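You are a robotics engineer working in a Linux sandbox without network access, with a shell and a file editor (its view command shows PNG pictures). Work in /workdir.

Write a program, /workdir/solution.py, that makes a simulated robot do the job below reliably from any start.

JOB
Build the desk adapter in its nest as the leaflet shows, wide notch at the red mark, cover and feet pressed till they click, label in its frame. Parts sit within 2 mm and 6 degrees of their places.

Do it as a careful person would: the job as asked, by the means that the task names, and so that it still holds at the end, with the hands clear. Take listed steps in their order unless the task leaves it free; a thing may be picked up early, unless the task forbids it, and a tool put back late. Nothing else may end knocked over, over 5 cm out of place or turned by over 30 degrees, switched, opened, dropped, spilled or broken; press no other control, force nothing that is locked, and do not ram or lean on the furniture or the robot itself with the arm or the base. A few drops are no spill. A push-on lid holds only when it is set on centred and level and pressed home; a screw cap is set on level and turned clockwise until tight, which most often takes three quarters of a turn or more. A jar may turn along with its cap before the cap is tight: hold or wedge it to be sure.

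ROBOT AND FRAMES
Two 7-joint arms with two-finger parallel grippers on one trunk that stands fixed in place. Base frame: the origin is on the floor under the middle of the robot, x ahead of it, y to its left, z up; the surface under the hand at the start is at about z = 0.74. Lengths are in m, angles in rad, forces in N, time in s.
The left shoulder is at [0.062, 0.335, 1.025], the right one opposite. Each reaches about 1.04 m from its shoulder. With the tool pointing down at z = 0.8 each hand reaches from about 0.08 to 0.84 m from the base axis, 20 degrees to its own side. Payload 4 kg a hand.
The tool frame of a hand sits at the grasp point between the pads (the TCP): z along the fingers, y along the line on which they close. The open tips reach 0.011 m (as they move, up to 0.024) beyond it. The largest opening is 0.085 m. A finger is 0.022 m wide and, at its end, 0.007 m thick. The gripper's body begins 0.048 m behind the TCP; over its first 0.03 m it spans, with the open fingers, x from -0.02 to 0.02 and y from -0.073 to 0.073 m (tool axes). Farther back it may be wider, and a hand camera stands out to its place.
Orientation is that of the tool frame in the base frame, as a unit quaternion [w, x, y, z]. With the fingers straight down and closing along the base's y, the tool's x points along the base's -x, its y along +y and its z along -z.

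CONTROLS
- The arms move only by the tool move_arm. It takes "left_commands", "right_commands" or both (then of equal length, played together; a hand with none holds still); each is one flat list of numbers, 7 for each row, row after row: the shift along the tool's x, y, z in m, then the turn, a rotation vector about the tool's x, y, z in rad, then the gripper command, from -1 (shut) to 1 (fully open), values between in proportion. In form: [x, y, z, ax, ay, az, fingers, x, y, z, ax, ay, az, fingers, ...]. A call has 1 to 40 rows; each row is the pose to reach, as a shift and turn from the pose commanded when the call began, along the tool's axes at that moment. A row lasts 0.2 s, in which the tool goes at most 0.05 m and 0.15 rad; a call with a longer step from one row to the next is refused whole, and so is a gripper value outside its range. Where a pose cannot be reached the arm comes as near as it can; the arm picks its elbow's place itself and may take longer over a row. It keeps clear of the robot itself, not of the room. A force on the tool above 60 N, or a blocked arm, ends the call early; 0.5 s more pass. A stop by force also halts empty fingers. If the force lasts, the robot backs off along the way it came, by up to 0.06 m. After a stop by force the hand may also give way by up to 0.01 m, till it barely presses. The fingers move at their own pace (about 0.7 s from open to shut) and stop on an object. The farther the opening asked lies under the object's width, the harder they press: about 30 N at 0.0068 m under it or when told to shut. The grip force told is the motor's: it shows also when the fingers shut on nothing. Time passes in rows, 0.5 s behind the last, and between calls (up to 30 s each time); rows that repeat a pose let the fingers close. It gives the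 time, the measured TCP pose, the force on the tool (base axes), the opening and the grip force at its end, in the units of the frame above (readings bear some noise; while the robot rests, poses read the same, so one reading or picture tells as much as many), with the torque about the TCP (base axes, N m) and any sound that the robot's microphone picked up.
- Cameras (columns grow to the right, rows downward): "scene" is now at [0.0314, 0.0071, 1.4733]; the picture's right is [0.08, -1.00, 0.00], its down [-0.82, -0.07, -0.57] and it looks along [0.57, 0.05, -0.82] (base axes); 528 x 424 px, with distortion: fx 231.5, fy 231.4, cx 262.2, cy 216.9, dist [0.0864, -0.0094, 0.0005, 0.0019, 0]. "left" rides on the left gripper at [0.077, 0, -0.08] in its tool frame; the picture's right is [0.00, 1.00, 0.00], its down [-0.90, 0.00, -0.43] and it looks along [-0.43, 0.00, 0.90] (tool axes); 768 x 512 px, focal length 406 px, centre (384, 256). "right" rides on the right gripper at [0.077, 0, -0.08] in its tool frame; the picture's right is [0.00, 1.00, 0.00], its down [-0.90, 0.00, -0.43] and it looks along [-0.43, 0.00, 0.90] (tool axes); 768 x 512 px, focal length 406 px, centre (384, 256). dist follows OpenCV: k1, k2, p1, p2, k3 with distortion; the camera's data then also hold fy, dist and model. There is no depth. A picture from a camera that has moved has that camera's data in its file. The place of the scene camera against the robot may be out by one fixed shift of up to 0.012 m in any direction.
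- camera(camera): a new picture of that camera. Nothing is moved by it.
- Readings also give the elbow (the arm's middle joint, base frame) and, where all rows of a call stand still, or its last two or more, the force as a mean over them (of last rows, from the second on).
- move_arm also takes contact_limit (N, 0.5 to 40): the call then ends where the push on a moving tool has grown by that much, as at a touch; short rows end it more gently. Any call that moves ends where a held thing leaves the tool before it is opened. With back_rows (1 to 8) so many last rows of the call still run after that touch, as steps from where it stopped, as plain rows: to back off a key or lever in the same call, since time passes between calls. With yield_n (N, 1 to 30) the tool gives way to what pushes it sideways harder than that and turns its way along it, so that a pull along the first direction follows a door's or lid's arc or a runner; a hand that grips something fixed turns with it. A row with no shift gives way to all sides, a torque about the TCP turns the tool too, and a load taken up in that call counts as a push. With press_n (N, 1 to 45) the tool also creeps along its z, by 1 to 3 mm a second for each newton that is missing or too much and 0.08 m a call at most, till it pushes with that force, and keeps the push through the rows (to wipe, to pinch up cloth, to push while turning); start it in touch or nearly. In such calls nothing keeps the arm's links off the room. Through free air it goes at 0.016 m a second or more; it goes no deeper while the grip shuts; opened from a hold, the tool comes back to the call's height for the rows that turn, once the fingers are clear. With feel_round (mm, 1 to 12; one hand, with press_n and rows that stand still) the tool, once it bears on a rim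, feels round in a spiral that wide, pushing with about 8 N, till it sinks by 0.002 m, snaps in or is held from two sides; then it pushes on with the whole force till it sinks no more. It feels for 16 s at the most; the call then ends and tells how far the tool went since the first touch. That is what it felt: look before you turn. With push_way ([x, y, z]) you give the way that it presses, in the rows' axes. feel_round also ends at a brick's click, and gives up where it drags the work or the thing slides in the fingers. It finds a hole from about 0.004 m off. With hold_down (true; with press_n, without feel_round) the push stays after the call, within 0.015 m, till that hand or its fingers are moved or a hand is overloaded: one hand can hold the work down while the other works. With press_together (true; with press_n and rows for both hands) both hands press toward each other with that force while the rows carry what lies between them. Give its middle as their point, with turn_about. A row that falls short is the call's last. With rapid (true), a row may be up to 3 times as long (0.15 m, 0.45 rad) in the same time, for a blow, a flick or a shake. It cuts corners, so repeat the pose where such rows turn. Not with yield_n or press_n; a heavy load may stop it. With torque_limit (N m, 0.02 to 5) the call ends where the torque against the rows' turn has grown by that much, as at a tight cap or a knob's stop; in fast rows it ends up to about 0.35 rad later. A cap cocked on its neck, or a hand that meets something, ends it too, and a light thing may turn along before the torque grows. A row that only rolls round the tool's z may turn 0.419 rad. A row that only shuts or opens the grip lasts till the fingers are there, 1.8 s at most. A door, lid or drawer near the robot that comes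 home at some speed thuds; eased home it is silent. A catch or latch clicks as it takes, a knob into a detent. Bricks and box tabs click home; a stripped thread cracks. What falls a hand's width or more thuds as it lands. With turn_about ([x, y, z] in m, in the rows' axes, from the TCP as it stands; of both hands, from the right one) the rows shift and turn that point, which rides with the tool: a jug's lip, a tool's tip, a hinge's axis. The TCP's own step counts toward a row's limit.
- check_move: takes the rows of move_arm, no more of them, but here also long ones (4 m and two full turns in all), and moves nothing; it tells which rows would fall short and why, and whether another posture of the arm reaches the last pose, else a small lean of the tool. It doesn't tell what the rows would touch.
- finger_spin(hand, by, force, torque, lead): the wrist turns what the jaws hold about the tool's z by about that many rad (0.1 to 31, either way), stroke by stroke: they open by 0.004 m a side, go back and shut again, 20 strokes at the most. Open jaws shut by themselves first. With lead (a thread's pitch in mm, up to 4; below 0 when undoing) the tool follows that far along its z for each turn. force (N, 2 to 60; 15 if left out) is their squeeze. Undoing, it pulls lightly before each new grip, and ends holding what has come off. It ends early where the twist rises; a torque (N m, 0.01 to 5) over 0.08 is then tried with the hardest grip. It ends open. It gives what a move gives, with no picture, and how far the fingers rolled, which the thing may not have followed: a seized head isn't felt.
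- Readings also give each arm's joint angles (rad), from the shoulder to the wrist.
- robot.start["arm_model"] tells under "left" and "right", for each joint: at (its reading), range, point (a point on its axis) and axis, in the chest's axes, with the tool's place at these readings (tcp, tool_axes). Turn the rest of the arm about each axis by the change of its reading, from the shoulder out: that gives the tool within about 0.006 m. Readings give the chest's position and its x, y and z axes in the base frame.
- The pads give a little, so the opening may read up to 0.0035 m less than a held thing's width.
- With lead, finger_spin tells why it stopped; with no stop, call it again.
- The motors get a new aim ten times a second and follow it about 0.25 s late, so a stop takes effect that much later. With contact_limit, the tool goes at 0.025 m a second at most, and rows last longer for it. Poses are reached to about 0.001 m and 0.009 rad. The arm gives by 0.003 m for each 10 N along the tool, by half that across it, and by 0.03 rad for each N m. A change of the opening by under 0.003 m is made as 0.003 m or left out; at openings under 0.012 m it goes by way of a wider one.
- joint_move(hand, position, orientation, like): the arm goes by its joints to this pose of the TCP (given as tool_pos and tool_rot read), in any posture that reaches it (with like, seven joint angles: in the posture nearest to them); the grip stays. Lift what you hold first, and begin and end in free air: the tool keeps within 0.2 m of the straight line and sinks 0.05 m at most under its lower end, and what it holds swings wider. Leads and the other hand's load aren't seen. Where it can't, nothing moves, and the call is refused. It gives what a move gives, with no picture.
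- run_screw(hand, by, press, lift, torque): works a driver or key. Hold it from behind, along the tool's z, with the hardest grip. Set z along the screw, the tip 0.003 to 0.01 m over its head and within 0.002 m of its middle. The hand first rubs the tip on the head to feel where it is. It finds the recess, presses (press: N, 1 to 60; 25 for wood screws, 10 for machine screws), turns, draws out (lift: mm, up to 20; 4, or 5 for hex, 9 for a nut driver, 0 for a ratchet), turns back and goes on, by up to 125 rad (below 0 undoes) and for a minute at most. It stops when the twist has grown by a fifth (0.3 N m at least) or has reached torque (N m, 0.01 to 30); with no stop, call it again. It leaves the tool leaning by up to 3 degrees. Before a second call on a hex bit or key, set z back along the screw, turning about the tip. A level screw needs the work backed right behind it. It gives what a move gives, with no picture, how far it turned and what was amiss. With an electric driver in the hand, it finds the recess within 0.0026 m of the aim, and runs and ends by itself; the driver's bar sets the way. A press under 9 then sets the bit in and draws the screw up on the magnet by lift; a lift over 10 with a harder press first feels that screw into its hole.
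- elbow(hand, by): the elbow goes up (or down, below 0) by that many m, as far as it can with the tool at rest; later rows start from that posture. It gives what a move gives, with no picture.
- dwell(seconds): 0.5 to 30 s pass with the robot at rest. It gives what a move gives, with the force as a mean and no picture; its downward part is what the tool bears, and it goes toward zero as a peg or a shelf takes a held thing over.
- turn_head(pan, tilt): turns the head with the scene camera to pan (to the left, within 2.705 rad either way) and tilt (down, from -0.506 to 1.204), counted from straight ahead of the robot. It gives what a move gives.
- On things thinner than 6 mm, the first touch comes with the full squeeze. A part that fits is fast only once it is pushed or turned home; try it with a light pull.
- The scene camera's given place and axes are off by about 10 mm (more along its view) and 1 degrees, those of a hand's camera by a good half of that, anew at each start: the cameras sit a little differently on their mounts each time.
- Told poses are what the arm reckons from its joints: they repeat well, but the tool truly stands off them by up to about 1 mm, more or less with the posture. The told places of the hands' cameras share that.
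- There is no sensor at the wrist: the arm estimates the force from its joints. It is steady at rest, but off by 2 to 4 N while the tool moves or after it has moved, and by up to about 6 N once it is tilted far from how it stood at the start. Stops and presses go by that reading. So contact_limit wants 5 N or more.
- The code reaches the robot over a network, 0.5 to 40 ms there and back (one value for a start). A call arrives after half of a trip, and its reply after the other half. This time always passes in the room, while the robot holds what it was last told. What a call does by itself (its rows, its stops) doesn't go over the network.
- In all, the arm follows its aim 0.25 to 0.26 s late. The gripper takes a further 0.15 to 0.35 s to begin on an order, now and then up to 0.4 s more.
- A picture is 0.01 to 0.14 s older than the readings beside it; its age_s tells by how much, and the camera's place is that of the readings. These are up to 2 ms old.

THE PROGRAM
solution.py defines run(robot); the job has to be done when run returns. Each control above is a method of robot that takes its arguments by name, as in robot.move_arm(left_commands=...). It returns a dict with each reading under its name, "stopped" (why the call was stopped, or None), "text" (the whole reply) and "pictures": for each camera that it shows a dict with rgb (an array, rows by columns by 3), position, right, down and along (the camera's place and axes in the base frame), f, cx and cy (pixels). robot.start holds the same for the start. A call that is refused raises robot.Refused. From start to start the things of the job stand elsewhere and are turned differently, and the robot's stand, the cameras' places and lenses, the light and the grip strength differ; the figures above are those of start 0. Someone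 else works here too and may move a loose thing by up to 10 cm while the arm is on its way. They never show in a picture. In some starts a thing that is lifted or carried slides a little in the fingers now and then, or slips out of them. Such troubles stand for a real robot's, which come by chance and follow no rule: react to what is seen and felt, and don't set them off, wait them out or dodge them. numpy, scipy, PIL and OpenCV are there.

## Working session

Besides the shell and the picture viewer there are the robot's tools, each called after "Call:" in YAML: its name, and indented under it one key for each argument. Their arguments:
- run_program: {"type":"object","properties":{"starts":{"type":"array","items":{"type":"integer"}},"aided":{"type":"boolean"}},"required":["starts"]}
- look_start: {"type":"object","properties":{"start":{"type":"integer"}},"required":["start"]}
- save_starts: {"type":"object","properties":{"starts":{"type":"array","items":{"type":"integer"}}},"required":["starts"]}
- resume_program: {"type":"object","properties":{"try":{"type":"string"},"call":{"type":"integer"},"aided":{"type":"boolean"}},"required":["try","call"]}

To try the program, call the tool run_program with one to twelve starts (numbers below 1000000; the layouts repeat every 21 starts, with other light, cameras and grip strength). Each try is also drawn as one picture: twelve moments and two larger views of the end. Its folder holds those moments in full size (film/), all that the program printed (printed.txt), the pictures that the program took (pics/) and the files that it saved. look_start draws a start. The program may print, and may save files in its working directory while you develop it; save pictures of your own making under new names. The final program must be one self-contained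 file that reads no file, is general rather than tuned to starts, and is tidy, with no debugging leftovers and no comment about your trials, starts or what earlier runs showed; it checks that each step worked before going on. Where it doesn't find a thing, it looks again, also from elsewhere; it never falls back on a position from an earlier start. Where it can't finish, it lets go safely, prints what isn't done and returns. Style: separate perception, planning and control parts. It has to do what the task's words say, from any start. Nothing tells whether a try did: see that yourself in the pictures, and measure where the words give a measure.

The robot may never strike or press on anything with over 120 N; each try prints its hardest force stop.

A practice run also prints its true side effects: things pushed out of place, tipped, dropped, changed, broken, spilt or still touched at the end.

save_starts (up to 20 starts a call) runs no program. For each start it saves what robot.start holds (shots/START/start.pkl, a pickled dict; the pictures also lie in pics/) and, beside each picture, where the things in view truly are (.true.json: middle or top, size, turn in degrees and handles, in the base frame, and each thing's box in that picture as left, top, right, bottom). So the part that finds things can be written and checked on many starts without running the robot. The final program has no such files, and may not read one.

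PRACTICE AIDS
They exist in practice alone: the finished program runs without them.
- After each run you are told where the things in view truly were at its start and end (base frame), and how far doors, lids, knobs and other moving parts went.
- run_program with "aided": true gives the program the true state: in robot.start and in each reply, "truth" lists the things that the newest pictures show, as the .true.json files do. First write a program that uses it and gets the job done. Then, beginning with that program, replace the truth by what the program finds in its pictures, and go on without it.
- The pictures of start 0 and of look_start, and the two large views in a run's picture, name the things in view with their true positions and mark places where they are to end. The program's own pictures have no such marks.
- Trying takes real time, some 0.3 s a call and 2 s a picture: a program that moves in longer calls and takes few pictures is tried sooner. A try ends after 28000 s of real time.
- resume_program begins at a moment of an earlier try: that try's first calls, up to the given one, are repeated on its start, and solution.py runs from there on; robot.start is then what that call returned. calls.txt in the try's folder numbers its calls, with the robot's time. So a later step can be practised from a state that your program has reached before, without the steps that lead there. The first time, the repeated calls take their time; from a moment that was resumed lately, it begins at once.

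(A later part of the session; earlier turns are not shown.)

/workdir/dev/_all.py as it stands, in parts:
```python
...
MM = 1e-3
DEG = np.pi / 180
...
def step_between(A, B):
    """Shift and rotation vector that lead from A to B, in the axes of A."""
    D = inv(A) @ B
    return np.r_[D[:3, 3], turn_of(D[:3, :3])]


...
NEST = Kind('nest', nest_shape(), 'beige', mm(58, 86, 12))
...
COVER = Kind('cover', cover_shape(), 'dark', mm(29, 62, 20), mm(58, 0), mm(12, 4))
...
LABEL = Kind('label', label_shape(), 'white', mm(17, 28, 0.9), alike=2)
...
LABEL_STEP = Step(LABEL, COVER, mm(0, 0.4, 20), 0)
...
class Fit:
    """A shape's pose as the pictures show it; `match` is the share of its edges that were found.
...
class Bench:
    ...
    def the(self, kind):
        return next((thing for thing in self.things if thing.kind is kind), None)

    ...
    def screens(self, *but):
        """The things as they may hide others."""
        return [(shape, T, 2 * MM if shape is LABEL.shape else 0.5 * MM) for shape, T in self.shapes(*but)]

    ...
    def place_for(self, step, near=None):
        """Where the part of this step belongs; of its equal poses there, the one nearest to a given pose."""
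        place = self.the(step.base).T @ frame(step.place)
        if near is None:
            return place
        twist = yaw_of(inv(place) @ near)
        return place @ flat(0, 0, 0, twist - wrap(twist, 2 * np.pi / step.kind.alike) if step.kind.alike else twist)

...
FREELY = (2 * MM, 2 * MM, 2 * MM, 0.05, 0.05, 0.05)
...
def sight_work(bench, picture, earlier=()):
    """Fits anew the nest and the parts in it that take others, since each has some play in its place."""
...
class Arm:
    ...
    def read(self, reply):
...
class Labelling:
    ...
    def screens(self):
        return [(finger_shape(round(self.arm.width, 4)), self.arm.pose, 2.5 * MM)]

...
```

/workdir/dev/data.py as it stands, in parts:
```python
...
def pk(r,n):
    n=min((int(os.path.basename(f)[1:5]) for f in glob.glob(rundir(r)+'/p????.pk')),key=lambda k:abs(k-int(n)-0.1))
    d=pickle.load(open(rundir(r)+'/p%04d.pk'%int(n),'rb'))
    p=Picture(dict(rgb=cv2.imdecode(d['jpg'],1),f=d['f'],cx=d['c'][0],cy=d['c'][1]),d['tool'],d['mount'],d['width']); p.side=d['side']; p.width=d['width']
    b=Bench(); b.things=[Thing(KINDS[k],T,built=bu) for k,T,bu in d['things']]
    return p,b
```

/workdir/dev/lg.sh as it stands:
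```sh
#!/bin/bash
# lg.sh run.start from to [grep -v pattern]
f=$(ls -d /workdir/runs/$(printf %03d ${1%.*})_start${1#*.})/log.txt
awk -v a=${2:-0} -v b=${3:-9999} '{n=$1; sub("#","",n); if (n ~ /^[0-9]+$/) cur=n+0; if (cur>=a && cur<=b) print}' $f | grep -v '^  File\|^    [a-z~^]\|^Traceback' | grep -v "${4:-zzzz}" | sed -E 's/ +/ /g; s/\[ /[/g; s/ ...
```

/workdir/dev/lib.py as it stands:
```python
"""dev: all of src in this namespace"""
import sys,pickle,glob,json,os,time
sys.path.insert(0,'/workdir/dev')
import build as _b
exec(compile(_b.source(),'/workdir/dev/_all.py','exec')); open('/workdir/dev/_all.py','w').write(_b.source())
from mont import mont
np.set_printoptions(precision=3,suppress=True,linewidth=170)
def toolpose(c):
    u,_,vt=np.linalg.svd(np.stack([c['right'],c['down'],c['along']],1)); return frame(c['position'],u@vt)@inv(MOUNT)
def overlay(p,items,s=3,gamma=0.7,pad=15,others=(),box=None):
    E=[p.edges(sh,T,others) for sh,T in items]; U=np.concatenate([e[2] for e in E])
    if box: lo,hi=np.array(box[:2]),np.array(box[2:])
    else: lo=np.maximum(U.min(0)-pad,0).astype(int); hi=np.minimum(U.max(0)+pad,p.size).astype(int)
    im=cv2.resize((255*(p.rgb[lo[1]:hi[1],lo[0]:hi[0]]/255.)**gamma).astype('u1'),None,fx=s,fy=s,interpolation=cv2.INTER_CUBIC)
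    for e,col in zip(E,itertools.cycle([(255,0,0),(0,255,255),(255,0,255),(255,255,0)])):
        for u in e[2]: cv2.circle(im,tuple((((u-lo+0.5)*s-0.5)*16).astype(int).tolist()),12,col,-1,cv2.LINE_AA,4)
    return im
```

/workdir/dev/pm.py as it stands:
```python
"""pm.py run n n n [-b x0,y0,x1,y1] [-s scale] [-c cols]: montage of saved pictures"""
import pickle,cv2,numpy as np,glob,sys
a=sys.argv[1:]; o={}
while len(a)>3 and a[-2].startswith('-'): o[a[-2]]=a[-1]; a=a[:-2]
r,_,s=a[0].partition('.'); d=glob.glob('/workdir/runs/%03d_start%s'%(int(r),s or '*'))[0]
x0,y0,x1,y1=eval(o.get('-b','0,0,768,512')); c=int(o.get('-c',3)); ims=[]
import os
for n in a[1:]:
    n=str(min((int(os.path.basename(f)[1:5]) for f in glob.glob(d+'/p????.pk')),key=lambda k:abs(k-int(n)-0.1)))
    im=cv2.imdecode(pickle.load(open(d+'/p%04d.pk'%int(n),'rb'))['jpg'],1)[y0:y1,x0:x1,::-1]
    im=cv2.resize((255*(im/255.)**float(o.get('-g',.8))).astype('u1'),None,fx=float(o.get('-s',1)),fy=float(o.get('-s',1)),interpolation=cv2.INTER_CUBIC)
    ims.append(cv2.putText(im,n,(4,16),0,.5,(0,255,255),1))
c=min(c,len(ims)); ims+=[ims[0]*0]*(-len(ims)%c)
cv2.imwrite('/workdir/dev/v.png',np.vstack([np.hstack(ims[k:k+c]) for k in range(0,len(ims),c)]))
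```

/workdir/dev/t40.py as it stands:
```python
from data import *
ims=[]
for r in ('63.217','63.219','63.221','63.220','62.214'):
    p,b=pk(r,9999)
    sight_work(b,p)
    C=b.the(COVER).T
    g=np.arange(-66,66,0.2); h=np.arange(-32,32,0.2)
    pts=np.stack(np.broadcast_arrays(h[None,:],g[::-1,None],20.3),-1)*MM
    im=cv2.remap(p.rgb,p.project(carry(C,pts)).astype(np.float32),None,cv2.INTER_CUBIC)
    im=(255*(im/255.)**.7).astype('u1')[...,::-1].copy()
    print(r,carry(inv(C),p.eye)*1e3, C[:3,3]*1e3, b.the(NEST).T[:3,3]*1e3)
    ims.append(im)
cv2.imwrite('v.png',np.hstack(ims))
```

Call:
run_program:
  starts: [222,223,224,225,226,227]

```text
start 222: the program ran to its end; ended at 857 s after 500 calls; force stops 0; side effects: none; picture: runs/064_start222/film.png
truly, at the start (base frame, m): lower shell middle [0.373, -0.097, 0.749], turned 169.0 degrees; shield channel middle [0.623, -0.113, 0.752], turned 92.0 degrees; finished circuit board middle [0.676, -0.011, 0.75], turned -144.0 degrees; grey inlet middle [0.484, 0.024, 0.752], turned 99.0 degrees; orange output block middle [0.763, -0.026, 0.752], turned -66.0 degrees; blue thermal pad middle [0.709, 0.279, 0.759], turned -57.0 degrees; copper shield can middle [0.468, -0.045, 0.752], turned -137.0 degrees; rating label middle [0.47, 0.388, 0.816], turned -90.0 degrees; desk adapter cover middle [0.505, 0.236, 0.75], turned 89.0 degrees; rubber foot middle [0.59, 0.28, 0.746], turned -83.0 degrees; rubber foot middle [0.43, 0.403, 0.746], turned -138.0 degrees; rubber foot middle [0.445, 0.175, 0.746], turned -133.0 degrees; rubber foot middle [0.73, 0.066, 0.746], turned 165.0 degrees; label feeder middle [0.525, 0.388, 0.777], turned -90.0 degrees; small parts holder middle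 [0.684, 0.317, 0.749], turned -57.0 degrees
truly, at the end (base frame, m): lower shell middle [0.611, 0.135, 0.761], turned -90.0 degrees; rating label middle [0.611, 0.135, 0.791], turned -90.0 degrees; desk adapter cover middle [0.611, 0.135, 0.78], turned -89.0 degrees; rubber foot middle [0.659, 0.154, 0.793], turned -171.0 degrees; rubber foot middle [0.561, 0.153, 0.793], turned 101.0 degrees; rubber foot middle [0.66, 0.116, 0.793], turned 141.0 degrees; rubber foot middle [0.562, 0.115, 0.793], turned -145.0 degrees; label feeder middle [0.525, 0.388, 0.777], turned -90.0 degrees; mains inlet middle [0.532, 0.558, 0.758], turned -90.0 degrees; brown capacitor middle [0.596, 0.571, 0.764], turned -90.0 degrees; pink parts holder middle [0.6, 0.603, 0.745], turned -90.0 degrees; yellow transformer middle [0.662, 0.565, 0.762], turned -90.0 degrees; small parts holder middle [0.684, 0.317, 0.749], turned -57.0 degrees
real 1561 todo 0 slips 1 aside 0 about 3 surveys 1

start 223: the program ran to its end; ended at 590 s after 375 calls; force stops 0; side effects: none; picture: runs/064_start223/film.png
truly, at the start (base frame, m): lower shell middle [0.538, -0.159, 0.749], turned 75.0 degrees; shield channel middle [0.563, -0.268, 0.752], turned 121.0 degrees; finished circuit board middle [0.746, -0.088, 0.75], turned 113.0 degrees; grey inlet middle [0.711, -0.192, 0.752], turned -6.0 degrees; orange output block middle [0.481, -0.049, 0.752], turned 148.0 degrees; blue thermal pad middle [0.77, 0.133, 0.759], turned -93.0 degrees; copper shield can middle [0.66, -0.33, 0.752], turned 3.0 degrees; rating label middle [0.555, 0.306, 0.816], turned -85.0 degrees; desk adapter cover middle [0.542, 0.162, 0.75], turned 168.0 degrees; rubber foot middle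 [0.499, 0.324, 0.746], turned -5.0 degrees; rubber foot middle [0.653, 0.136, 0.746], turned 161.0 degrees; rubber foot middle [0.687, 0.2, 0.746], turned -55.0 degrees; label feeder middle [0.61, 0.311, 0.777], turned -85.0 degrees; small parts holder middle [0.772, 0.177, 0.749], turned -93.0 degrees; mains inlet middle [0.582, 0.458, 0.758], turned -90.0 degrees; brown capacitor middle [0.646, 0.471, 0.764], turned -90.0 degrees
truly, at the end (base frame, m): lower shell middle [0.661, 0.035, 0.761], turned -90.0 degrees; rating label middle [0.661, 0.035, 0.791], turned -89.0 degrees; desk adapter cover middle [0.661, 0.035, 0.78], turned -90.0 degrees; rubber foot middle [0.71, 0.054, 0.793], turned -50.0 degrees; rubber foot middle [0.612, 0.054, 0.793], turned 71.0 degrees; rubber foot middle [0.71, 0.016, 0.793], turned -83.0 degrees; rubber foot middle [0.612, 0.016, 0.793], turned -147.0 degrees; mains inlet middle [0.582, 0.458, 0.758], turned -90.0 degrees; green capacitor middle [0.582, 0.503, 0.76], turned -90.0 degrees; blue film capacitor middle [0.582, 0.548, 0.757], turned -90.0 degrees; label feeder middle [0.61, 0.311, 0.777], turned -85.0 degrees; brown capacitor middle [0.646, 0.471, 0.764], turned -90.0 degrees; green capacitor middle [0.646, 0.551, 0.76], turned -90.0 degrees; pink parts holder middle [0.65, 0.503, 0.745], turned -90.0 degrees; yellow transformer middle [0.712, 0.465, 0.762], turned -90.0 degrees; heat sink middle [0.712, 0.545, 0.762], turned -90.0 degrees
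real 1188 todo 0 slips 0 aside 0 about 0 surveys 1

start 224: the program ran to its end; ended at 568 s after 362 calls; force stops 0; side effects: none; picture: runs/064_start224/film.png
truly, at the start (base frame, m): lower shell middle [0.58, -0.018, 0.749], turned -92.0 degrees; shield channel middle [0.854, -0.103, 0.752], turned -166.0 degrees; finished circuit board middle [0.407, -0.065, 0.75], turned -111.0 degrees; grey inlet middle [0.441, 0.117, 0.752], turned -174.0 degrees; orange output block middle [0.459, 0.061, 0.752], turned 1.0 degrees; blue thermal pad middle [0.682, 0.227, 0.759], turned -113.0 degrees; copper shield can middle [0.502, -0.107, 0.752], turned 101.0 degrees; rating label middle [0.498, 0.422, 0.816], turned -76.0 degrees; desk adapter cover middle [0.513, 0.267, 0.75], turned -86.0 degrees; rubber foot middle [0.372, 0.148, 0.746], turned 177.0 degrees; rubber foot middle [0.48, 0.097, 0.746], turned -52.0 degrees; rubber foot middle [0.453, 0.371, 0.746], turned 64.0 degrees; rubber foot middle [0.604, 0.263, 0.746], turned -138.0 degrees; label feeder middle [0.551, 0.436, 0.777], turned -76.0 degrees; small parts holder middle [0.7, 0.269, 0.749], turned -113.0 degrees; mains inlet middle [0.532, 0.558, 0.758], turned -90.0 degrees
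truly, at the end (base frame, m): lower shell middle [0.611, 0.134, 0.761], turned -90.0 degrees; rating label middle [0.61, 0.135, 0.791], turned -92.0 degrees; desk adapter cover middle [0.611, 0.134, 0.78], turned -90.0 degrees; rubber foot middle [0.562, 0.116, 0.793], turned 83.0 degrees; rubber foot middle [0.562, 0.154, 0.793], turned -144.0 degrees; rubber foot middle [0.66, 0.115, 0.793], turned -159.0 degrees; rubber foot middle [0.66, 0.153, 0.793], turned 130.0 degrees; label feeder middle [0.551, 0.436, 0.777], turned -76.0 degrees; mains inlet middle [0.532, 0.558, 0.758], turned -90.0 degrees; brown capacitor middle [0.596, 0.571, 0.764], turned -90.0 degrees; blue film capacitor middle [0.532, 0.648, 0.757], turned -90.0 degrees; pink parts holder middle [0.6, 0.603, 0.745], turned -90.0 degrees; yellow transformer middle [0.662, 0.565, 0.762], turned -90.0 degrees; heat sink middle [0.662, 0.645, 0.762], turned -90.0 degrees; small parts holder middle [0.7, 0.269, 0.749], turned -113.0 degrees
real 1004 todo 0 slips 0 aside 0 about 1 surveys 1

start 225: the program ran to its end; ended at 519 s after 358 calls; force stops 0; side effects: none; picture: runs/064_start225/film.png
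truly, at the start (base frame, m): lower shell middle [0.365, 0.092, 0.749], turned -25.0 degrees; shield channel middle [0.6, -0.156, 0.752], turned 76.0 degrees; finished circuit board middle [0.701, -0.03, 0.75], turned -29.0 degrees; grey inlet middle [0.682, -0.24, 0.752], turned -154.0 degrees; orange output block middle [0.736, -0.149, 0.752], turned -45.0 degrees; blue thermal pad middle [0.725, 0.184, 0.759], turned -88.0 degrees; copper shield can middle [0.553, -0.07, 0.752], turned 132.0 degrees; rating label middle [0.51, 0.374, 0.816], turned -97.0 degrees; desk adapter cover middle [0.519, 0.217, 0.75], turned 69.0 degrees; rubber foot middle [0.65, 0.253, 0.746], turned 92.0 degrees; rubber foot middle [0.657, 0.3, 0.746], turned 70.0 degrees; rubber foot middle [0.654, 0.201, 0.746], turned -140.0 degrees; rubber foot middle [0.394, 0.28, 0.746], turned 59.0 degrees; label feeder middle [0.564, 0.367, 0.777], turned -97.0 degrees; mains inlet middle [0.532, 0.508, 0.758], turned -90.0 degrees; small parts holder middle [0.723, 0.229, 0.749], turned -88.0 degrees
truly, at the end (base frame, m): lower shell middle [0.611, 0.085, 0.761], turned -90.0 degrees; rating label middle [0.61, 0.087, 0.791], turned -92.0 degrees; desk adapter cover middle [0.611, 0.085, 0.78], turned -90.0 degrees; rubber foot middle [0.66, 0.104, 0.793], turned 113.0 degrees; rubber foot middle [0.562, 0.104, 0.793], turned -68.0 degrees; rubber foot middle [0.66, 0.066, 0.793], turned -113.0 degrees; rubber foot middle [0.562, 0.066, 0.793], turned -34.0 degrees; mains inlet middle [0.532, 0.508, 0.758], turned -90.0 degrees; green capacitor middle [0.532, 0.553, 0.76], turned -90.0 degrees; label feeder middle [0.564, 0.367, 0.777], turned -97.0 degrees; blue film capacitor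 middle [0.532, 0.598, 0.757], turned -90.0 degrees; brown capacitor middle [0.596, 0.521, 0.764], turned -90.0 degrees; pink parts holder middle [0.6, 0.553, 0.745], turned -90.0 degrees; green capacitor middle [0.596, 0.601, 0.76], turned -90.0 degrees; yellow transformer middle [0.662, 0.515, 0.762], turned -90.0 degrees; heat sink middle [0.662, 0.595, 0.762], turned -90.0 degrees
real 948 todo 0 slips 0 aside 0 about 0 surveys 1

start 226: the program ran to its end; ended at 728 s after 430 calls; force stops 0; side effects: none; picture: runs/064_start226/film.png
truly, at the start (base frame, m): lower shell middle [0.464, -0.102, 0.749], turned 97.0 degrees; shield channel middle [0.661, -0.232, 0.752], turned -144.0 degrees; finished circuit board middle [0.42, -0.223, 0.75], turned -88.0 degrees; grey inlet middle [0.738, -0.086, 0.752], turned 178.0 degrees; orange output block middle [0.728, -0.21, 0.752], turned 179.0 degrees; blue thermal pad middle [0.752, 0.17, 0.759], turned -91.0 degrees; copper shield can middle [0.642, -0.323, 0.752], turned 170.0 degrees; rating label middle [0.553, 0.32, 0.816], turned -106.0 degrees; desk adapter cover middle [0.587, 0.163, 0.75], turned 110.0 degrees; rubber foot middle [0.688, 0.109, 0.746], turned 51.0 degrees; rubber foot middle [0.501, 0.061, 0.746], turned 157.0 degrees; rubber foot middle [0.584, -0.067, 0.746], turned 49.0 degrees; label feeder middle [0.606, 0.305, 0.777], turned -106.0 degrees; small parts holder middle [0.752, 0.215, 0.749], turned -91.0 degrees; mains inlet middle [0.582, 0.458, 0.758], turned -90.0 degrees; brown capacitor middle [0.646, 0.471, 0.764], turned -90.0 degrees
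truly, at the end (base frame, m): lower shell middle [0.661, 0.035, 0.761], turned -90.0 degrees; rating label middle [0.661, 0.035, 0.791], turned -89.0 degrees; desk adapter cover middle [0.661, 0.035, 0.78], turned -90.0 degrees; rubber foot middle [0.612, 0.054, 0.793], turned -38.0 degrees; rubber foot middle [0.71, 0.016, 0.793], turned 131.0 degrees; rubber foot middle [0.71, 0.054, 0.793], turned 11.0 degrees; rubber foot middle [0.612, 0.016, 0.793], turned -39.0 degrees; mains inlet middle [0.582, 0.458, 0.758], turned -90.0 degrees; blue film capacitor middle [0.582, 0.548, 0.757], turned -90.0 degrees; label feeder middle [0.606, 0.305, 0.777], turned -106.0 degrees; brown capacitor middle [0.646, 0.471, 0.764], turned -90.0 degrees; pink parts holder middle [0.65, 0.503, 0.745], turned -90.0 degrees; yellow transformer middle [0.712, 0.465, 0.762], turned -90.0 degrees; heat sink middle [0.712, 0.545, 0.762], turned -90.0 degrees
real 1521 todo 0 slips 2 aside 0 about 2 surveys 1

start 227: the program ran to its end; ended at 695 s after 421 calls; force stops 0; side effects: none; picture: runs/064_start227/film.png
truly, at the start (base frame, m): lower shell middle [0.463, -0.072, 0.749], turned 37.0 degrees; shield channel middle [0.649, -0.122, 0.752], turned -15.0 degrees; finished circuit board middle [0.433, -0.247, 0.75], turned 96.0 degrees; grey inlet middle [0.768, -0.293, 0.752], turned 139.0 degrees; orange output block middle [0.69, -0.216, 0.752], turned -26.0 degrees; blue thermal pad middle [0.726, 0.151, 0.759], turned -85.0 degrees; copper shield can middle [0.796, -0.064, 0.752], turned 14.0 degrees; rating label middle [0.469, 0.315, 0.816], turned -103.0 degrees; desk adapter cover middle [0.459, 0.086, 0.75], turned 105.0 degrees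; rubber foot middle [0.748, 0.309, 0.746], turned -90.0 degrees; rubber foot middle [0.731, -0.111, 0.746], turned 175.0 degrees; rubber foot middle [0.737, -0.045, 0.746], turned 13.0 degrees; rubber foot middle [0.603, 0.167, 0.746], turned 121.0 degrees; label feeder middle [0.523, 0.303, 0.777], turned -103.0 degrees; small parts holder middle [0.722, 0.196, 0.749], turned -85.0 degrees; mains inlet middle [0.582, 0.458, 0.758], turned -90.0 degrees
truly, at the end (base frame, m): lower shell middle [0.661, 0.034, 0.761], turned -90.0 degrees; rating label middle [0.66, 0.035, 0.791], turned -92.0 degrees; desk adapter cover middle [0.661, 0.034, 0.78], turned -90.0 degrees; rubber foot middle [0.71, 0.016, 0.793], turned -46.0 degrees; rubber foot middle [0.71, 0.054, 0.793], turned -99.0 degrees; rubber foot middle [0.612, 0.015, 0.793], turned -79.0 degrees; rubber foot middle [0.612, 0.053, 0.793], turned 31.0 degrees; label feeder middle [0.523, 0.303, 0.777], turned -103.0 degrees; mains inlet middle [0.582, 0.458, 0.758], turned -90.0 degrees; green capacitor middle [0.582, 0.503, 0.76], turned -90.0 degrees; blue film capacitor middle [0.582, 0.548, 0.757], turned -90.0 degrees; brown capacitor middle [0.646, 0.471, 0.764], turned -90.0 degrees; green capacitor middle [0.646, 0.551, 0.76], turned -90.0 degrees; pink parts holder middle [0.65, 0.503, 0.745], turned -90.0 degrees; yellow transformer middle [0.712, 0.465, 0.762], turned -90.0 degrees; heat sink middle [0.712, 0.545, 0.762], turned -90.0 degrees
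real 1328 todo 0 slips 0 aside 0 about 1 surveys 1
```

```bash
cd /workdir/dev; for s in 222 223 224 225 226 227; do echo == $s; grep -a -E "L pin|L peel|L down|L take" ../runs/064_start$s/log.txt | cut -c1-170 | tail -6; grep -a inspect ../runs/064_start$s/log.txt | tail -1; done; sed -i "s/('63.217','63.219','63.221','63.220','62.214')/('64.222','64.224','64.225','64.226','64.227')/" t40.py; python t40.py
```

```text
== 222
 458   779 L take True [430.62 387.75 826.4 ] [-0.43  0.33 -0.01  0.01 -0.    0.17]
 467   793 L down True lead [-0.  -0.   1.2] at [-0.4  -0.38 -0.2   0.81  0.24  1.28]
 471   799 L pin [-0.32 -0.02 -0.3 ] F [-3.4  1.2  9.5]
 476   807 L peel True
 499   854 inspect True [-0.78 -0.24 -0.06 -0.    0.   -0.93] m0.98 free [ 0.15  2.39  7.71  0.71  0.76 -1.02] m0.79 tint 0.92/25
== 223
 322   502 L take True [516.44 304.   826.57] [-0.87  0.31  0.02 -0.17  0.05 -0.17]
 331   516 L down True lead [-0.  -0.   1.2] at [-0.21 -0.07 -0.45  0.78  0.03  1.13]
 335   521 L pin False F [-2.8  0.7 11. ]
 344   530 L down True lead [-0.  -0.   1.2] at [0.04 0.33 0.08 0.53 0.47 1.16]
 348   536 L pin [-0.21  0.27  0.33] F [-2.3 -1.8  9. ]
 353   543 L peel True
 374   587 inspect True [-0.3   0.52  0.01  0.01 -0.    0.4 ] m0.99 free [ 0.26  1.39  4.79 -0.23  1.89  0.29] m0.88 tint 0.97/25
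== 224
 321   495 L take True [460.28 413.08 826.61] [-0.06  0.33 -0.01  0.16 -0.04  0.22]
 331   509 L down True lead [-0.  -0.   1.2] at [0.51 0.15 0.71 0.8  0.09 1.25]
 335   514 L pin [-0.13  0.35 -0.2 ] F [-1.4  2.8 10.6]
 340   522 L peel True
 361   565 inspect True [-0.76 -0.25 -0.12  0.02 -0.01 -1.57] m0.98 free [ 0.17  2.99  7.08 -1.58  3.18 -1.13] m0.74 tint 0.91/25
== 225
 299   427 L pin [ 1.85  2.27 -1.94] F [-3.3  1.5  9.8]
 308   435 L down True lead [-0.74 -0.91  1.98] at [-1.04 -0.86 -0.33  0.84  0.3   2.06]
 312   441 L pin [-0.82 -0.15  1.17] F [-4.   1.7  9.4]
 323   452 L down True lead [-0.42 -0.85  1.51] at [-0.75 -0.68 -0.06  0.64  0.32  1.72]
 327   458 L pin [-0.86 -0.38 -0.07] F [-3.   0.8  9.1]
 332   465 L peel True
 357   516 inspect True [-0.69 -1.47  0.03  0.02 -0.02 -1.99] m0.92 free [-0.7  -1.47  0.04  0.08 -0.13 -1.98] m0.92 tint 0.96/25
== 226
 377   638 L take True [514.84 331.58 827.06] [ 0.4   0.18 -0.01  0.11 -0.02 -0.23]
 386   652 L down True lead [-0.  -0.   1.2] at [0.1  0.43 0.65 0.6  0.18 1.19]
 390   658 L pin [-0.26  0.8   0.47] F [-3.6 -1.   9.9]
 399   666 L down True lead [ 0.11 -0.32  1.01] at [ 0.38 -0.02  0.57  0.46  0.27  0.73]
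 403   672 L pin [0.11 0.53 0.07] F [-3.3 -1.5  9.3]
 408   679 L peel True
 429   724 inspect True [ 0.04  0.45 -0.11  0.03  0.01  0.57] m0.98 free [-0.15  1.82  6.51  1.29  3.66 -0.49] m0.79 tint 0.90/25
== 227
 368   603 L take True [429.27 323.27 825.93] [ 0.1  -0.01 -0.    0.08 -0.01  0.08]
 377   617 L down True lead [-0.  -0.   1.2] at [ 0.13 -0.   -0.45  0.18 -0.09  1.46]
 381   623 L pin [-1.18  0.95  3.61] F [-4.3 -0.5 10.3]
 390   632 L down True lead [ 0.47 -0.38 -0.24] at [ 0.03 -0.7  -0.19  0.06  0.6  -0.16]
 394   638 L pin [ 0.08 -0.2  -0.91] F [-3.7  1.5  9.5]
 399   646 L peel True
 420   692 inspect True [-0.3  -0.6  -0.05  0.01 -0.01 -1.79] m0.99 free [-0.3  -0.63 -0.14  0.02 -0.02 -1.79] m0.99 tint 0.96/25
64.222 [ -0.26   58.086 178.746] [609.864 134.467 769.831] [609.586 135.095 739.832]
64.224 [  0.634  63.313 177.528] [611.17  134.748 770.075] [611.114 135.296 740.075]
64.225 [ 73.855  -7.911 156.52 ] [610.965  85.9   769.645] [610.197  85.245 739.644]
64.226 [  1.696  59.684 180.683] [661.045  35.667 770.444] [660.666  36.357 740.444]
64.227 [ -0.216  55.52  168.151] [660.663  33.781 770.239] [660.444  34.353 740.245]
```

View /workdir/dev/v.png

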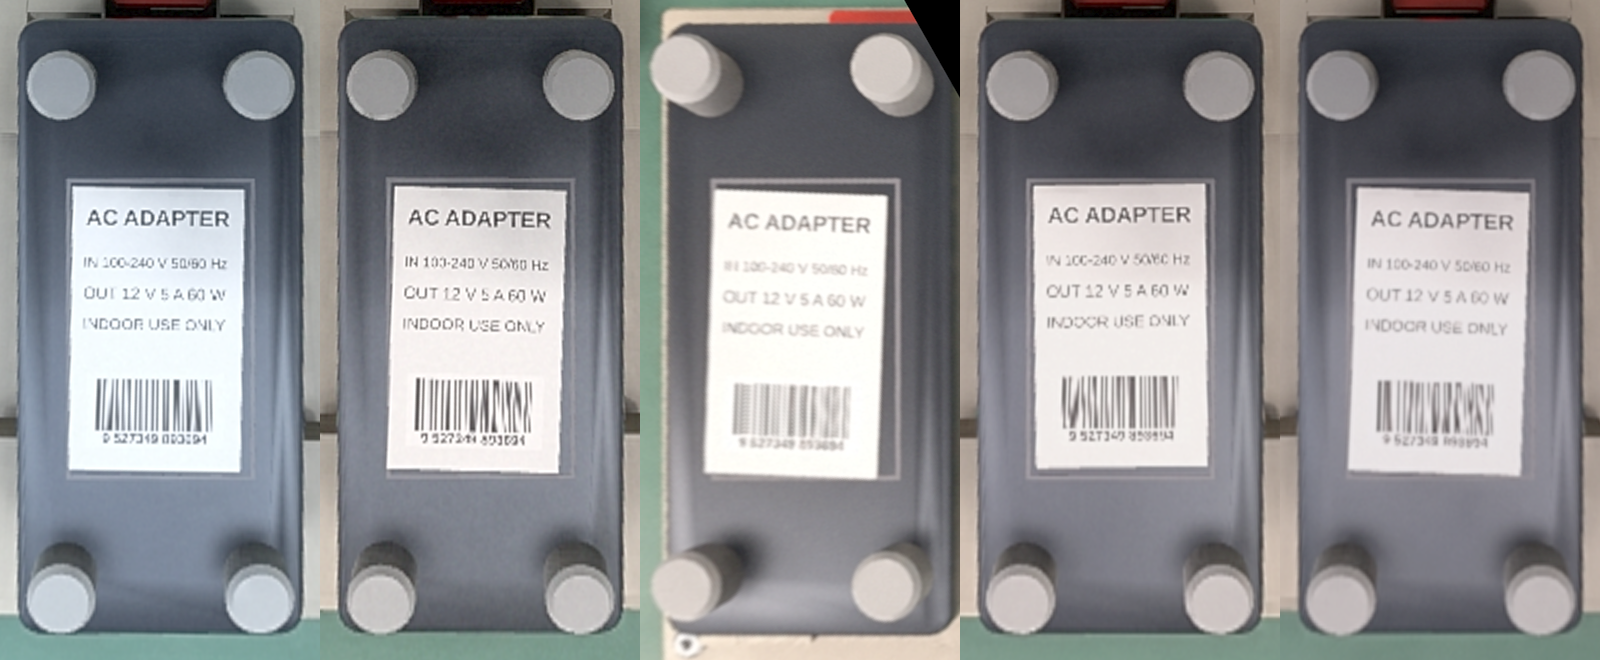

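```bash
cd /workdir/dev; W=200 ./lg.sh 64.225 280 360; python pm.py 64.225 295 299 308 312 323 327 330 354 357 -b 184,60,584,460 -s 1.2 -c 3
```

```text
 281 402 probe True F [-2.2 3. -0.9] end [0.0 0.6 0.6]
 283 404 probe True F [0. 2.3 -2.5] end [0.1 0.8 0.5]
 286 408 L take True [469.3 379.5 827.0] [0.1 -0.1 0. -0.0 0.0 -0.2]
 295 421 probe True F [-1.7 1.6 -0.2] end [-0.6 0.1 1.4]
 295 421 L down True lead [-0. -0. 1.2] at [-0.3 0.0 -0.2 0.3 0.2 1.2]
 #297 {'contact_limit': 5}  touch
 297 425 probe False F [-0.8 0.7 0.1] end [0.0 2.1 6.6]
 299 427 L pin [1.8 2.2 -1.9] F [-3.3 1.5 9.8]
 308 435 probe True F [-2.4 1.7 3.1] end [0.0 -0.2 2.0]
 308 435 L down True lead [-0.7 -0.9 1.9] at [-1.0 -0.8 -0.3 0.8 0.3 2.0]
 #310 {'contact_limit': 5}  touch
 310 439 probe False F [-0.5 0.6 -0.8] end [-1.6 -1.5 3.7]
 312 441 L pin [-0.8 -0.1 1.1] F [-4. 1.7 9.4]
 323 452 probe True F [-2.5 1. 3.4] end [0.2 -0.2 3.1]
 323 452 L down True lead [-0.4 -0.8 1.5] at [-0.7 -0.6 -0.0 0.6 0.3 1.7]
 #325 {'contact_limit': 5}  touch
 325 456 probe False F [-0.6 0.7 0.5] end [-0.6 0.2 8.1]
 327 458 L pin [-0.8 -0.3 -0.0] F [-3. 0.8 9.1]
 332 465 L peel True
 336 479 UNFOLD True right [-0.34, 0.138, 0.023, 1.887, 0.0, 1.112, 0.363]
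 339 486 probe False F [-2.4 1.9 5.4] end [-0.1 -0.2 4.5]
 341 490 PRESS False
 #344 {'contact_limit': 6}  touch
 344 494 probe False F [-1.6 1. 0.4] end [-0.1 0.1 4.7]
 346 498 PRESS False
 #349 {'contact_limit': 6}  touch
 349 502 probe False F [-1.3 0.8 0.7] end [0.1 0.1 4.6]
 351 506 PRESS False
 353 507 inspect False [1.9 -1.8 -1.9 -2.2 -3.4 -0.4] m0.9 free [1.9 -1.9 -1.8 -2.2 -2.9 -0.1] m0.9 tint 0.00/1
 355 511 inspect False [1.5 -2.1 -0.9 -0.2 -3.0 -0.0] m0.9 free [1.5 -2.1 -0.7 -0.0 -2.5 0.0] m0.9 tint 0.66/5
 357 516 inspect True [-0.6 -1.4 0.0 0.0 -0.0 -1.9] m0.9 free [-0.7 -1.4 0.0 0.0 -0.1 -1.9] m0.9 tint 0.96/25
```

View /workdir/dev/v.png

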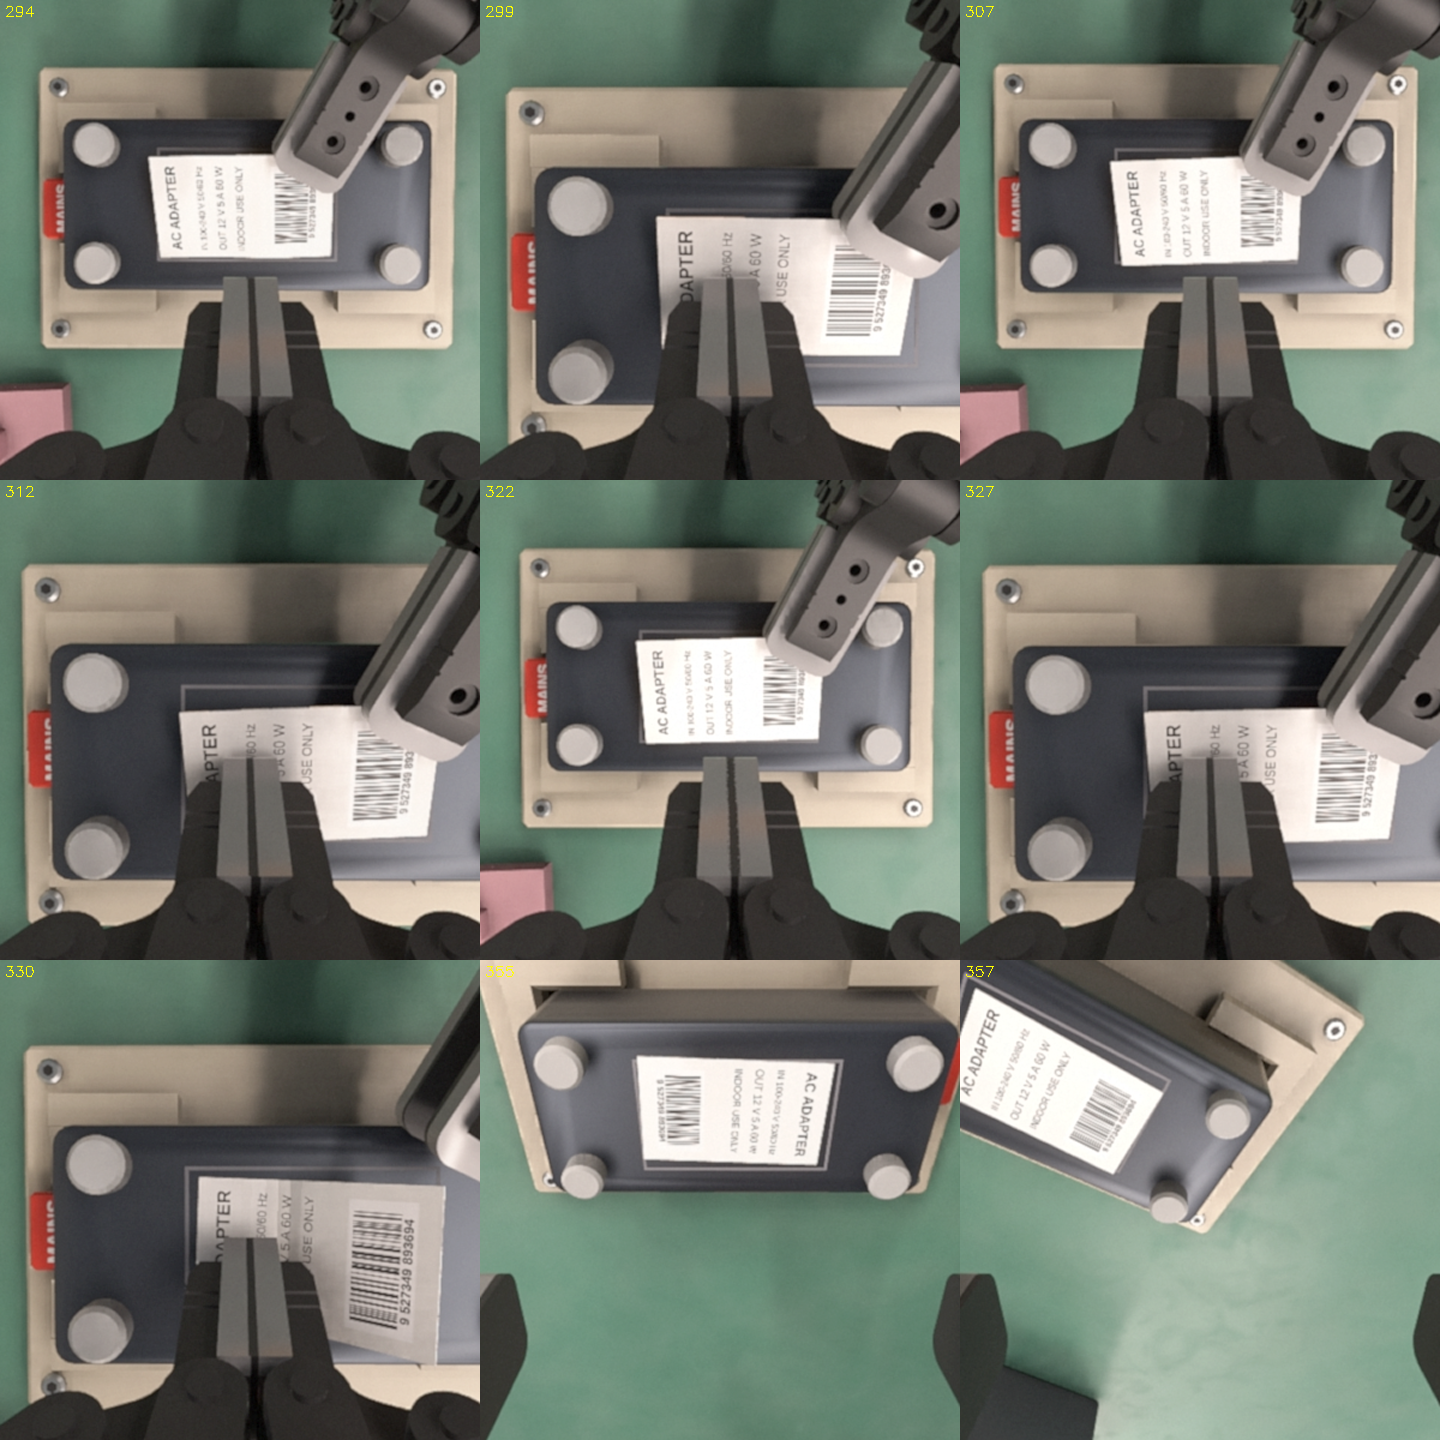

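```bash
cd /workdir/dev; cat > t42.py <<'EOF'
import re,glob,numpy as np
np.set_printoptions(precision=2,suppress=True,linewidth=150)
v=lambda s:np.array([float(x) for x in s.split()])
A=[];pairs=[];fin=[]
for d in sorted(glob.glob('/workdir/runs/05[89]_*')+glob.glob('/workdir/runs/06*')):
    try: L=open(d+'/log.txt',errors='ignore').read().split('=== LABEL')[1].split('\n')
    except Exception: continue
    seq=[];last=None;ins=None
    new=int(d.split('/')[-1][:3])>=62
    for l in L:
        m=re.search(r'L down True lead \[(.*?)\] at \[(.*?)\]',l)
        if m: lead,at=v(m[1]),v(m[2])[[0,1,5]]
        m=re.search(r'L pin \[(.*?)\]',l)
        if m:
            off=v(m[1])+(0 if new else np.array([0,0,-1.2])); seq.append((lead,at,off)); last=off
        m=re.search(r'inspect True \[(.*?)\]',l)
        if m: ins=v(m[1])[[0,1,5]]
    if not seq: continue
    print(d.split('/')[-1],' | '.join('%s'%(o-l) for l,a,o in seq),'fin-pin',None if ins is None else ins-last)
    ds=[o-l for l,a,o in seq]; A+=[np.r_[o-l,a-l] for l,a,o in seq]; pairs+=[np.r_[a,b] for a,b in zip(ds,ds[1:])]
    if ins is not None: fin.append(np.r_[ins-last,last])
A=np.array(A);pairs=np.array(pairs);fin=np.array(fin)
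print(len(A),'mean',A.mean(0),'med',np.median(A,0),'sd',A.std(0)); print('corr with at',[np.corrcoef(A[:,k],A[:,k+3])[0,1] for k in range(3)])
print(len(pairs),'slope',[np.polyfit(pairs[:,k],pairs[:,k+3],1) for k in range(3)])
print('fin',len(fin),fin.mean(0),fin.std(0)); print(np.corrcoef(fin.T))
EOF
python t42.py
```

```text
058_start162 [ 0.24  0.72 -0.66] fin-pin [-0.5  -0.41 -0.93]
058_start163 [-0.57  1.53 -1.32] | [-0.46  1.1  -1.01] fin-pin [-0.41 -0.48 -1.51]
058_start168 [-0.31 -0.21 -0.96] fin-pin [-0.34 -0.52 -0.62]
058_start171 [ 0.21  1.15 -2.37] | [ 0.06  1.22 -1.26] fin-pin [-0.23 -0.08  0.39]
058_start178 [-1.23  0.51  3.89] | [-0.64  0.22 -0.49] fin-pin [ 0.   -0.02  0.93]
058_start185 [ 0.07  0.72 -0.87] fin-pin [0.31 0.48 1.1 ]
060_start171 [-0.13  0.42 -2.72] fin-pin [0.06 0.22 1.11]
060_start193 [-0.16  0.21 -1.05] fin-pin [0.5  0.32 1.07]
060_start197 [-0.48  0.25 -1.54] fin-pin [ 0.21 -0.47 -0.12]
060_start198 [ 0.14 -0.04 -0.5 ] fin-pin [-0.56 -0.53 -1.37]
060_start201 [-0.14  0.54 -0.42] fin-pin [-0.22 -0.03  0.28]
061_start202 [ 0.86  0.16 -1.42] | [-0.1  -0.24 -2.64] fin-pin [0.03 0.12 0.49]
061_start203 [-0.43 -0.14 -2.06] fin-pin [ 1.92 -0.72 -0.63]
061_start207 [-0.8   0.7  -1.06] | [-0.01  0.82 -0.95] fin-pin [0.31 0.17 0.98]
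061_start208 [ 0.24  0.36 -1.  ] fin-pin [-0.41 -0.3  -0.29]
061_start209 [ 0.02  1.   -0.77] | [-0.28  0.54 -0.63] fin-pin [-0.57 -0.29 -1.46]
062_start210 [-0.62  0.67 -0.66] | [-0.25  1.07 -1.2 ] fin-pin [-0.43 -0.48 -0.49]
062_start211 [-0.06 -0.11 -2.9 ] fin-pin [-0.16  0.04  0.45]
062_start212 [ 0.12  0.94 -1.09] | [-0.03  0.23 -1.73] fin-pin [0.   0.21 0.88]
062_start213 [ 0.52  0.69 -1.18] | [-0.06  0.32 -2.76] fin-pin [-0.47 -0.3  -1.06]
062_start214 [-0.17 -0.2  -1.12] fin-pin [0.07 0.01 0.31]
062_start215 [-0.41  0.63 -0.52] fin-pin [-0.57 -0.42 -1.21]
063_start216 [-0.36  0.78  0.18] | [ 0.95  0.13 -2.22] | [-0.31 -0.08 -2.16] fin-pin [ 0.58 -0.21 -0.26]
063_start217 [-0.34 -0.31 -3.77] | [-0.35 -0.37 -0.38] fin-pin [-0.32 -0.54 -0.67]
063_start218 [ 0.86 -0.69 -1.52] | [-0.28 -0.35 -1.81] fin-pin [ 0.7  -0.23 -0.15]
063_start219 [-1.69  1.56  0.25] | [-0.09  0.32 -1.03] fin-pin [-0.08  0.29  0.4 ]
063_start220 [-0.21  0.84 -0.61] | [-0.2   0.33 -1.1 ] fin-pin [ 0.13  0.13 -0.58]
063_start221 [ 0.11  0.73 -0.83] fin-pin [-0.04  0.49  1.16]
064_start222 [-0.32 -0.02 -1.5 ] fin-pin [-0.46 -0.22 -0.63]
064_start223 [-0.21  0.27 -0.87] fin-pin [-0.09  0.25  0.07]
064_start224 [-0.13  0.35 -1.4 ] fin-pin [-0.63 -0.6  -1.37]
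064_start225 [ 1.85  2.27 -3.14] | [-0.08  0.76 -0.81] | [-0.44  0.47 -1.58] fin-pin [ 0.17 -1.09 -1.92]
064_start226 [-0.26  0.8  -0.73] | [ 0.    0.85 -0.94] fin-pin [-0.07 -0.08  0.5 ]
064_start227 [-1.18  0.95  2.41] | [-0.39  0.18 -0.67] fin-pin [-0.38 -0.4  -0.88]
53 mean [-0.15  0.48 -1.12 -0.06  0.08 -0.02] med [-0.17  0.47 -1.05  0.    0.09 -0.02] sd [0.53 0.55 1.18 0.53 0.3  0.17]
corr with at [np.float64(0.20611412926933642), np.float64(0.4473938528664584), np.float64(0.13267219216058143)]
19 slope [array([ 0.04, -0.15]), array([0.49, 0.02]), array([ 0.08, -1.27])]
fin 34 [-0.06 -0.17 -0.18 -0.15  0.17 -0.72] [0.49 0.36 0.88 0.29 0.37 0.93]
[[ 1.    0.11  0.33 -0.31 -0.25 -0.31]
 [ 0.11  1.    0.85  0.45  0.22 -0.12]
 [ 0.33  0.85  1.    0.36  0.2  -0.28]
 [-0.31  0.45  0.36  1.    0.38  0.07]
 [-0.25  0.22  0.2   0.38  1.    0.11]
 [-0.31 -0.12 -0.28  0.07  0.11  1.  ]]
```

```bash
cd /workdir/dev; cat > t43.py <<'EOF'
from data import *
np.set_printoptions(precision=2,suppress=True,linewidth=150)
st=lambda s:np.r_[s[:3]*1e3,s[3:]/DEG]
for ns in ((353,),(355,),(357,),(353,355)):
    ps=[];b=pk('64.225',353)[1]
    for n in ns:
        p=pk('64.225',n)[0]; sight_work(b,p,ps); ps.append(p)
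    t=b.the(LABEL); others=b.screens(t); place=b.place_for(LABEL_STEP)
    print(ns,'cover vs nest',st(step_between(b.the(NEST).T,b.the(COVER).T)))
    seated = Fit(LABEL.shape, place, ps, (MM, MM, 0.1 * MM , 0.001, 0.001, 0.03), (6, 3, 2), others)
    print('  seated',st(step_between(place,seated.T)),seated.match,len(seated.shares))
    for T in (seated.T,t.T):
        f=Fit(LABEL.shape, T, ps, FREELY, (8, 5, 3, 2), others); print('  free',st(step_between(place,f.T)),f.match,len(f.shares))
EOF
python t43.py; python pm.py 64.225 353 -s 1.5
```

```text
(353,) cover vs nest [ 0.32  0.31 30.   -0.   -0.    0.06]
  seated [ 0.61  0.03  0.06 -0.01  0.01  3.4 ] 0.3243338778398934 176
  free [-0.52  3.32 10.27  3.69 -1.58 -0.98] 0.7096603894406485 176
  free [ 1.93 -1.83 -1.92 -2.25 -3.49 -0.47] 0.9068155740958569 98
(355,) cover vs nest [ 0.77  0.65 30.   -0.   -0.   -0.  ]
  seated [ 0.45 -1.53  0.15 -0.   -0.01 -2.15] 0.6155617219069406 176
  free [ 2.55 -1.55 -0.37 -6.11  7.24 -3.33] 0.6569218463364881 105
  free [-3.3  -0.8   4.26  0.35 -6.6  -1.8 ] 0.8889111284920946 176
(357,) cover vs nest [ 0.21  0.74 30.   -0.   -0.   -0.25]
  seated [ 0.76 -0.26  0.06  0.02  0.01  3.77] 0.32251645612790586 176
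  free [ 4.57 -1.47  4.7   5.76 -6.49 -1.03] 0.6666050974133113 176
  free [ 3.36 -0.63  5.97 -0.79  5.51 -1.18] 0.7476409110164685 176
(353, 355) cover vs nest [ 0.7   0.67 30.   -0.   -0.    0.03]
  seated [ 0.17 -0.28  0.07 -0.01  0.01  3.32] 0.36600891713292943 352
  free [0.04 0.41 3.72 0.75 8.47 2.57] 0.43642575000577094 352
  free [-2.19 -1.3   1.43 -0.41 -6.23 -1.88] 0.7171716119187954 294
```

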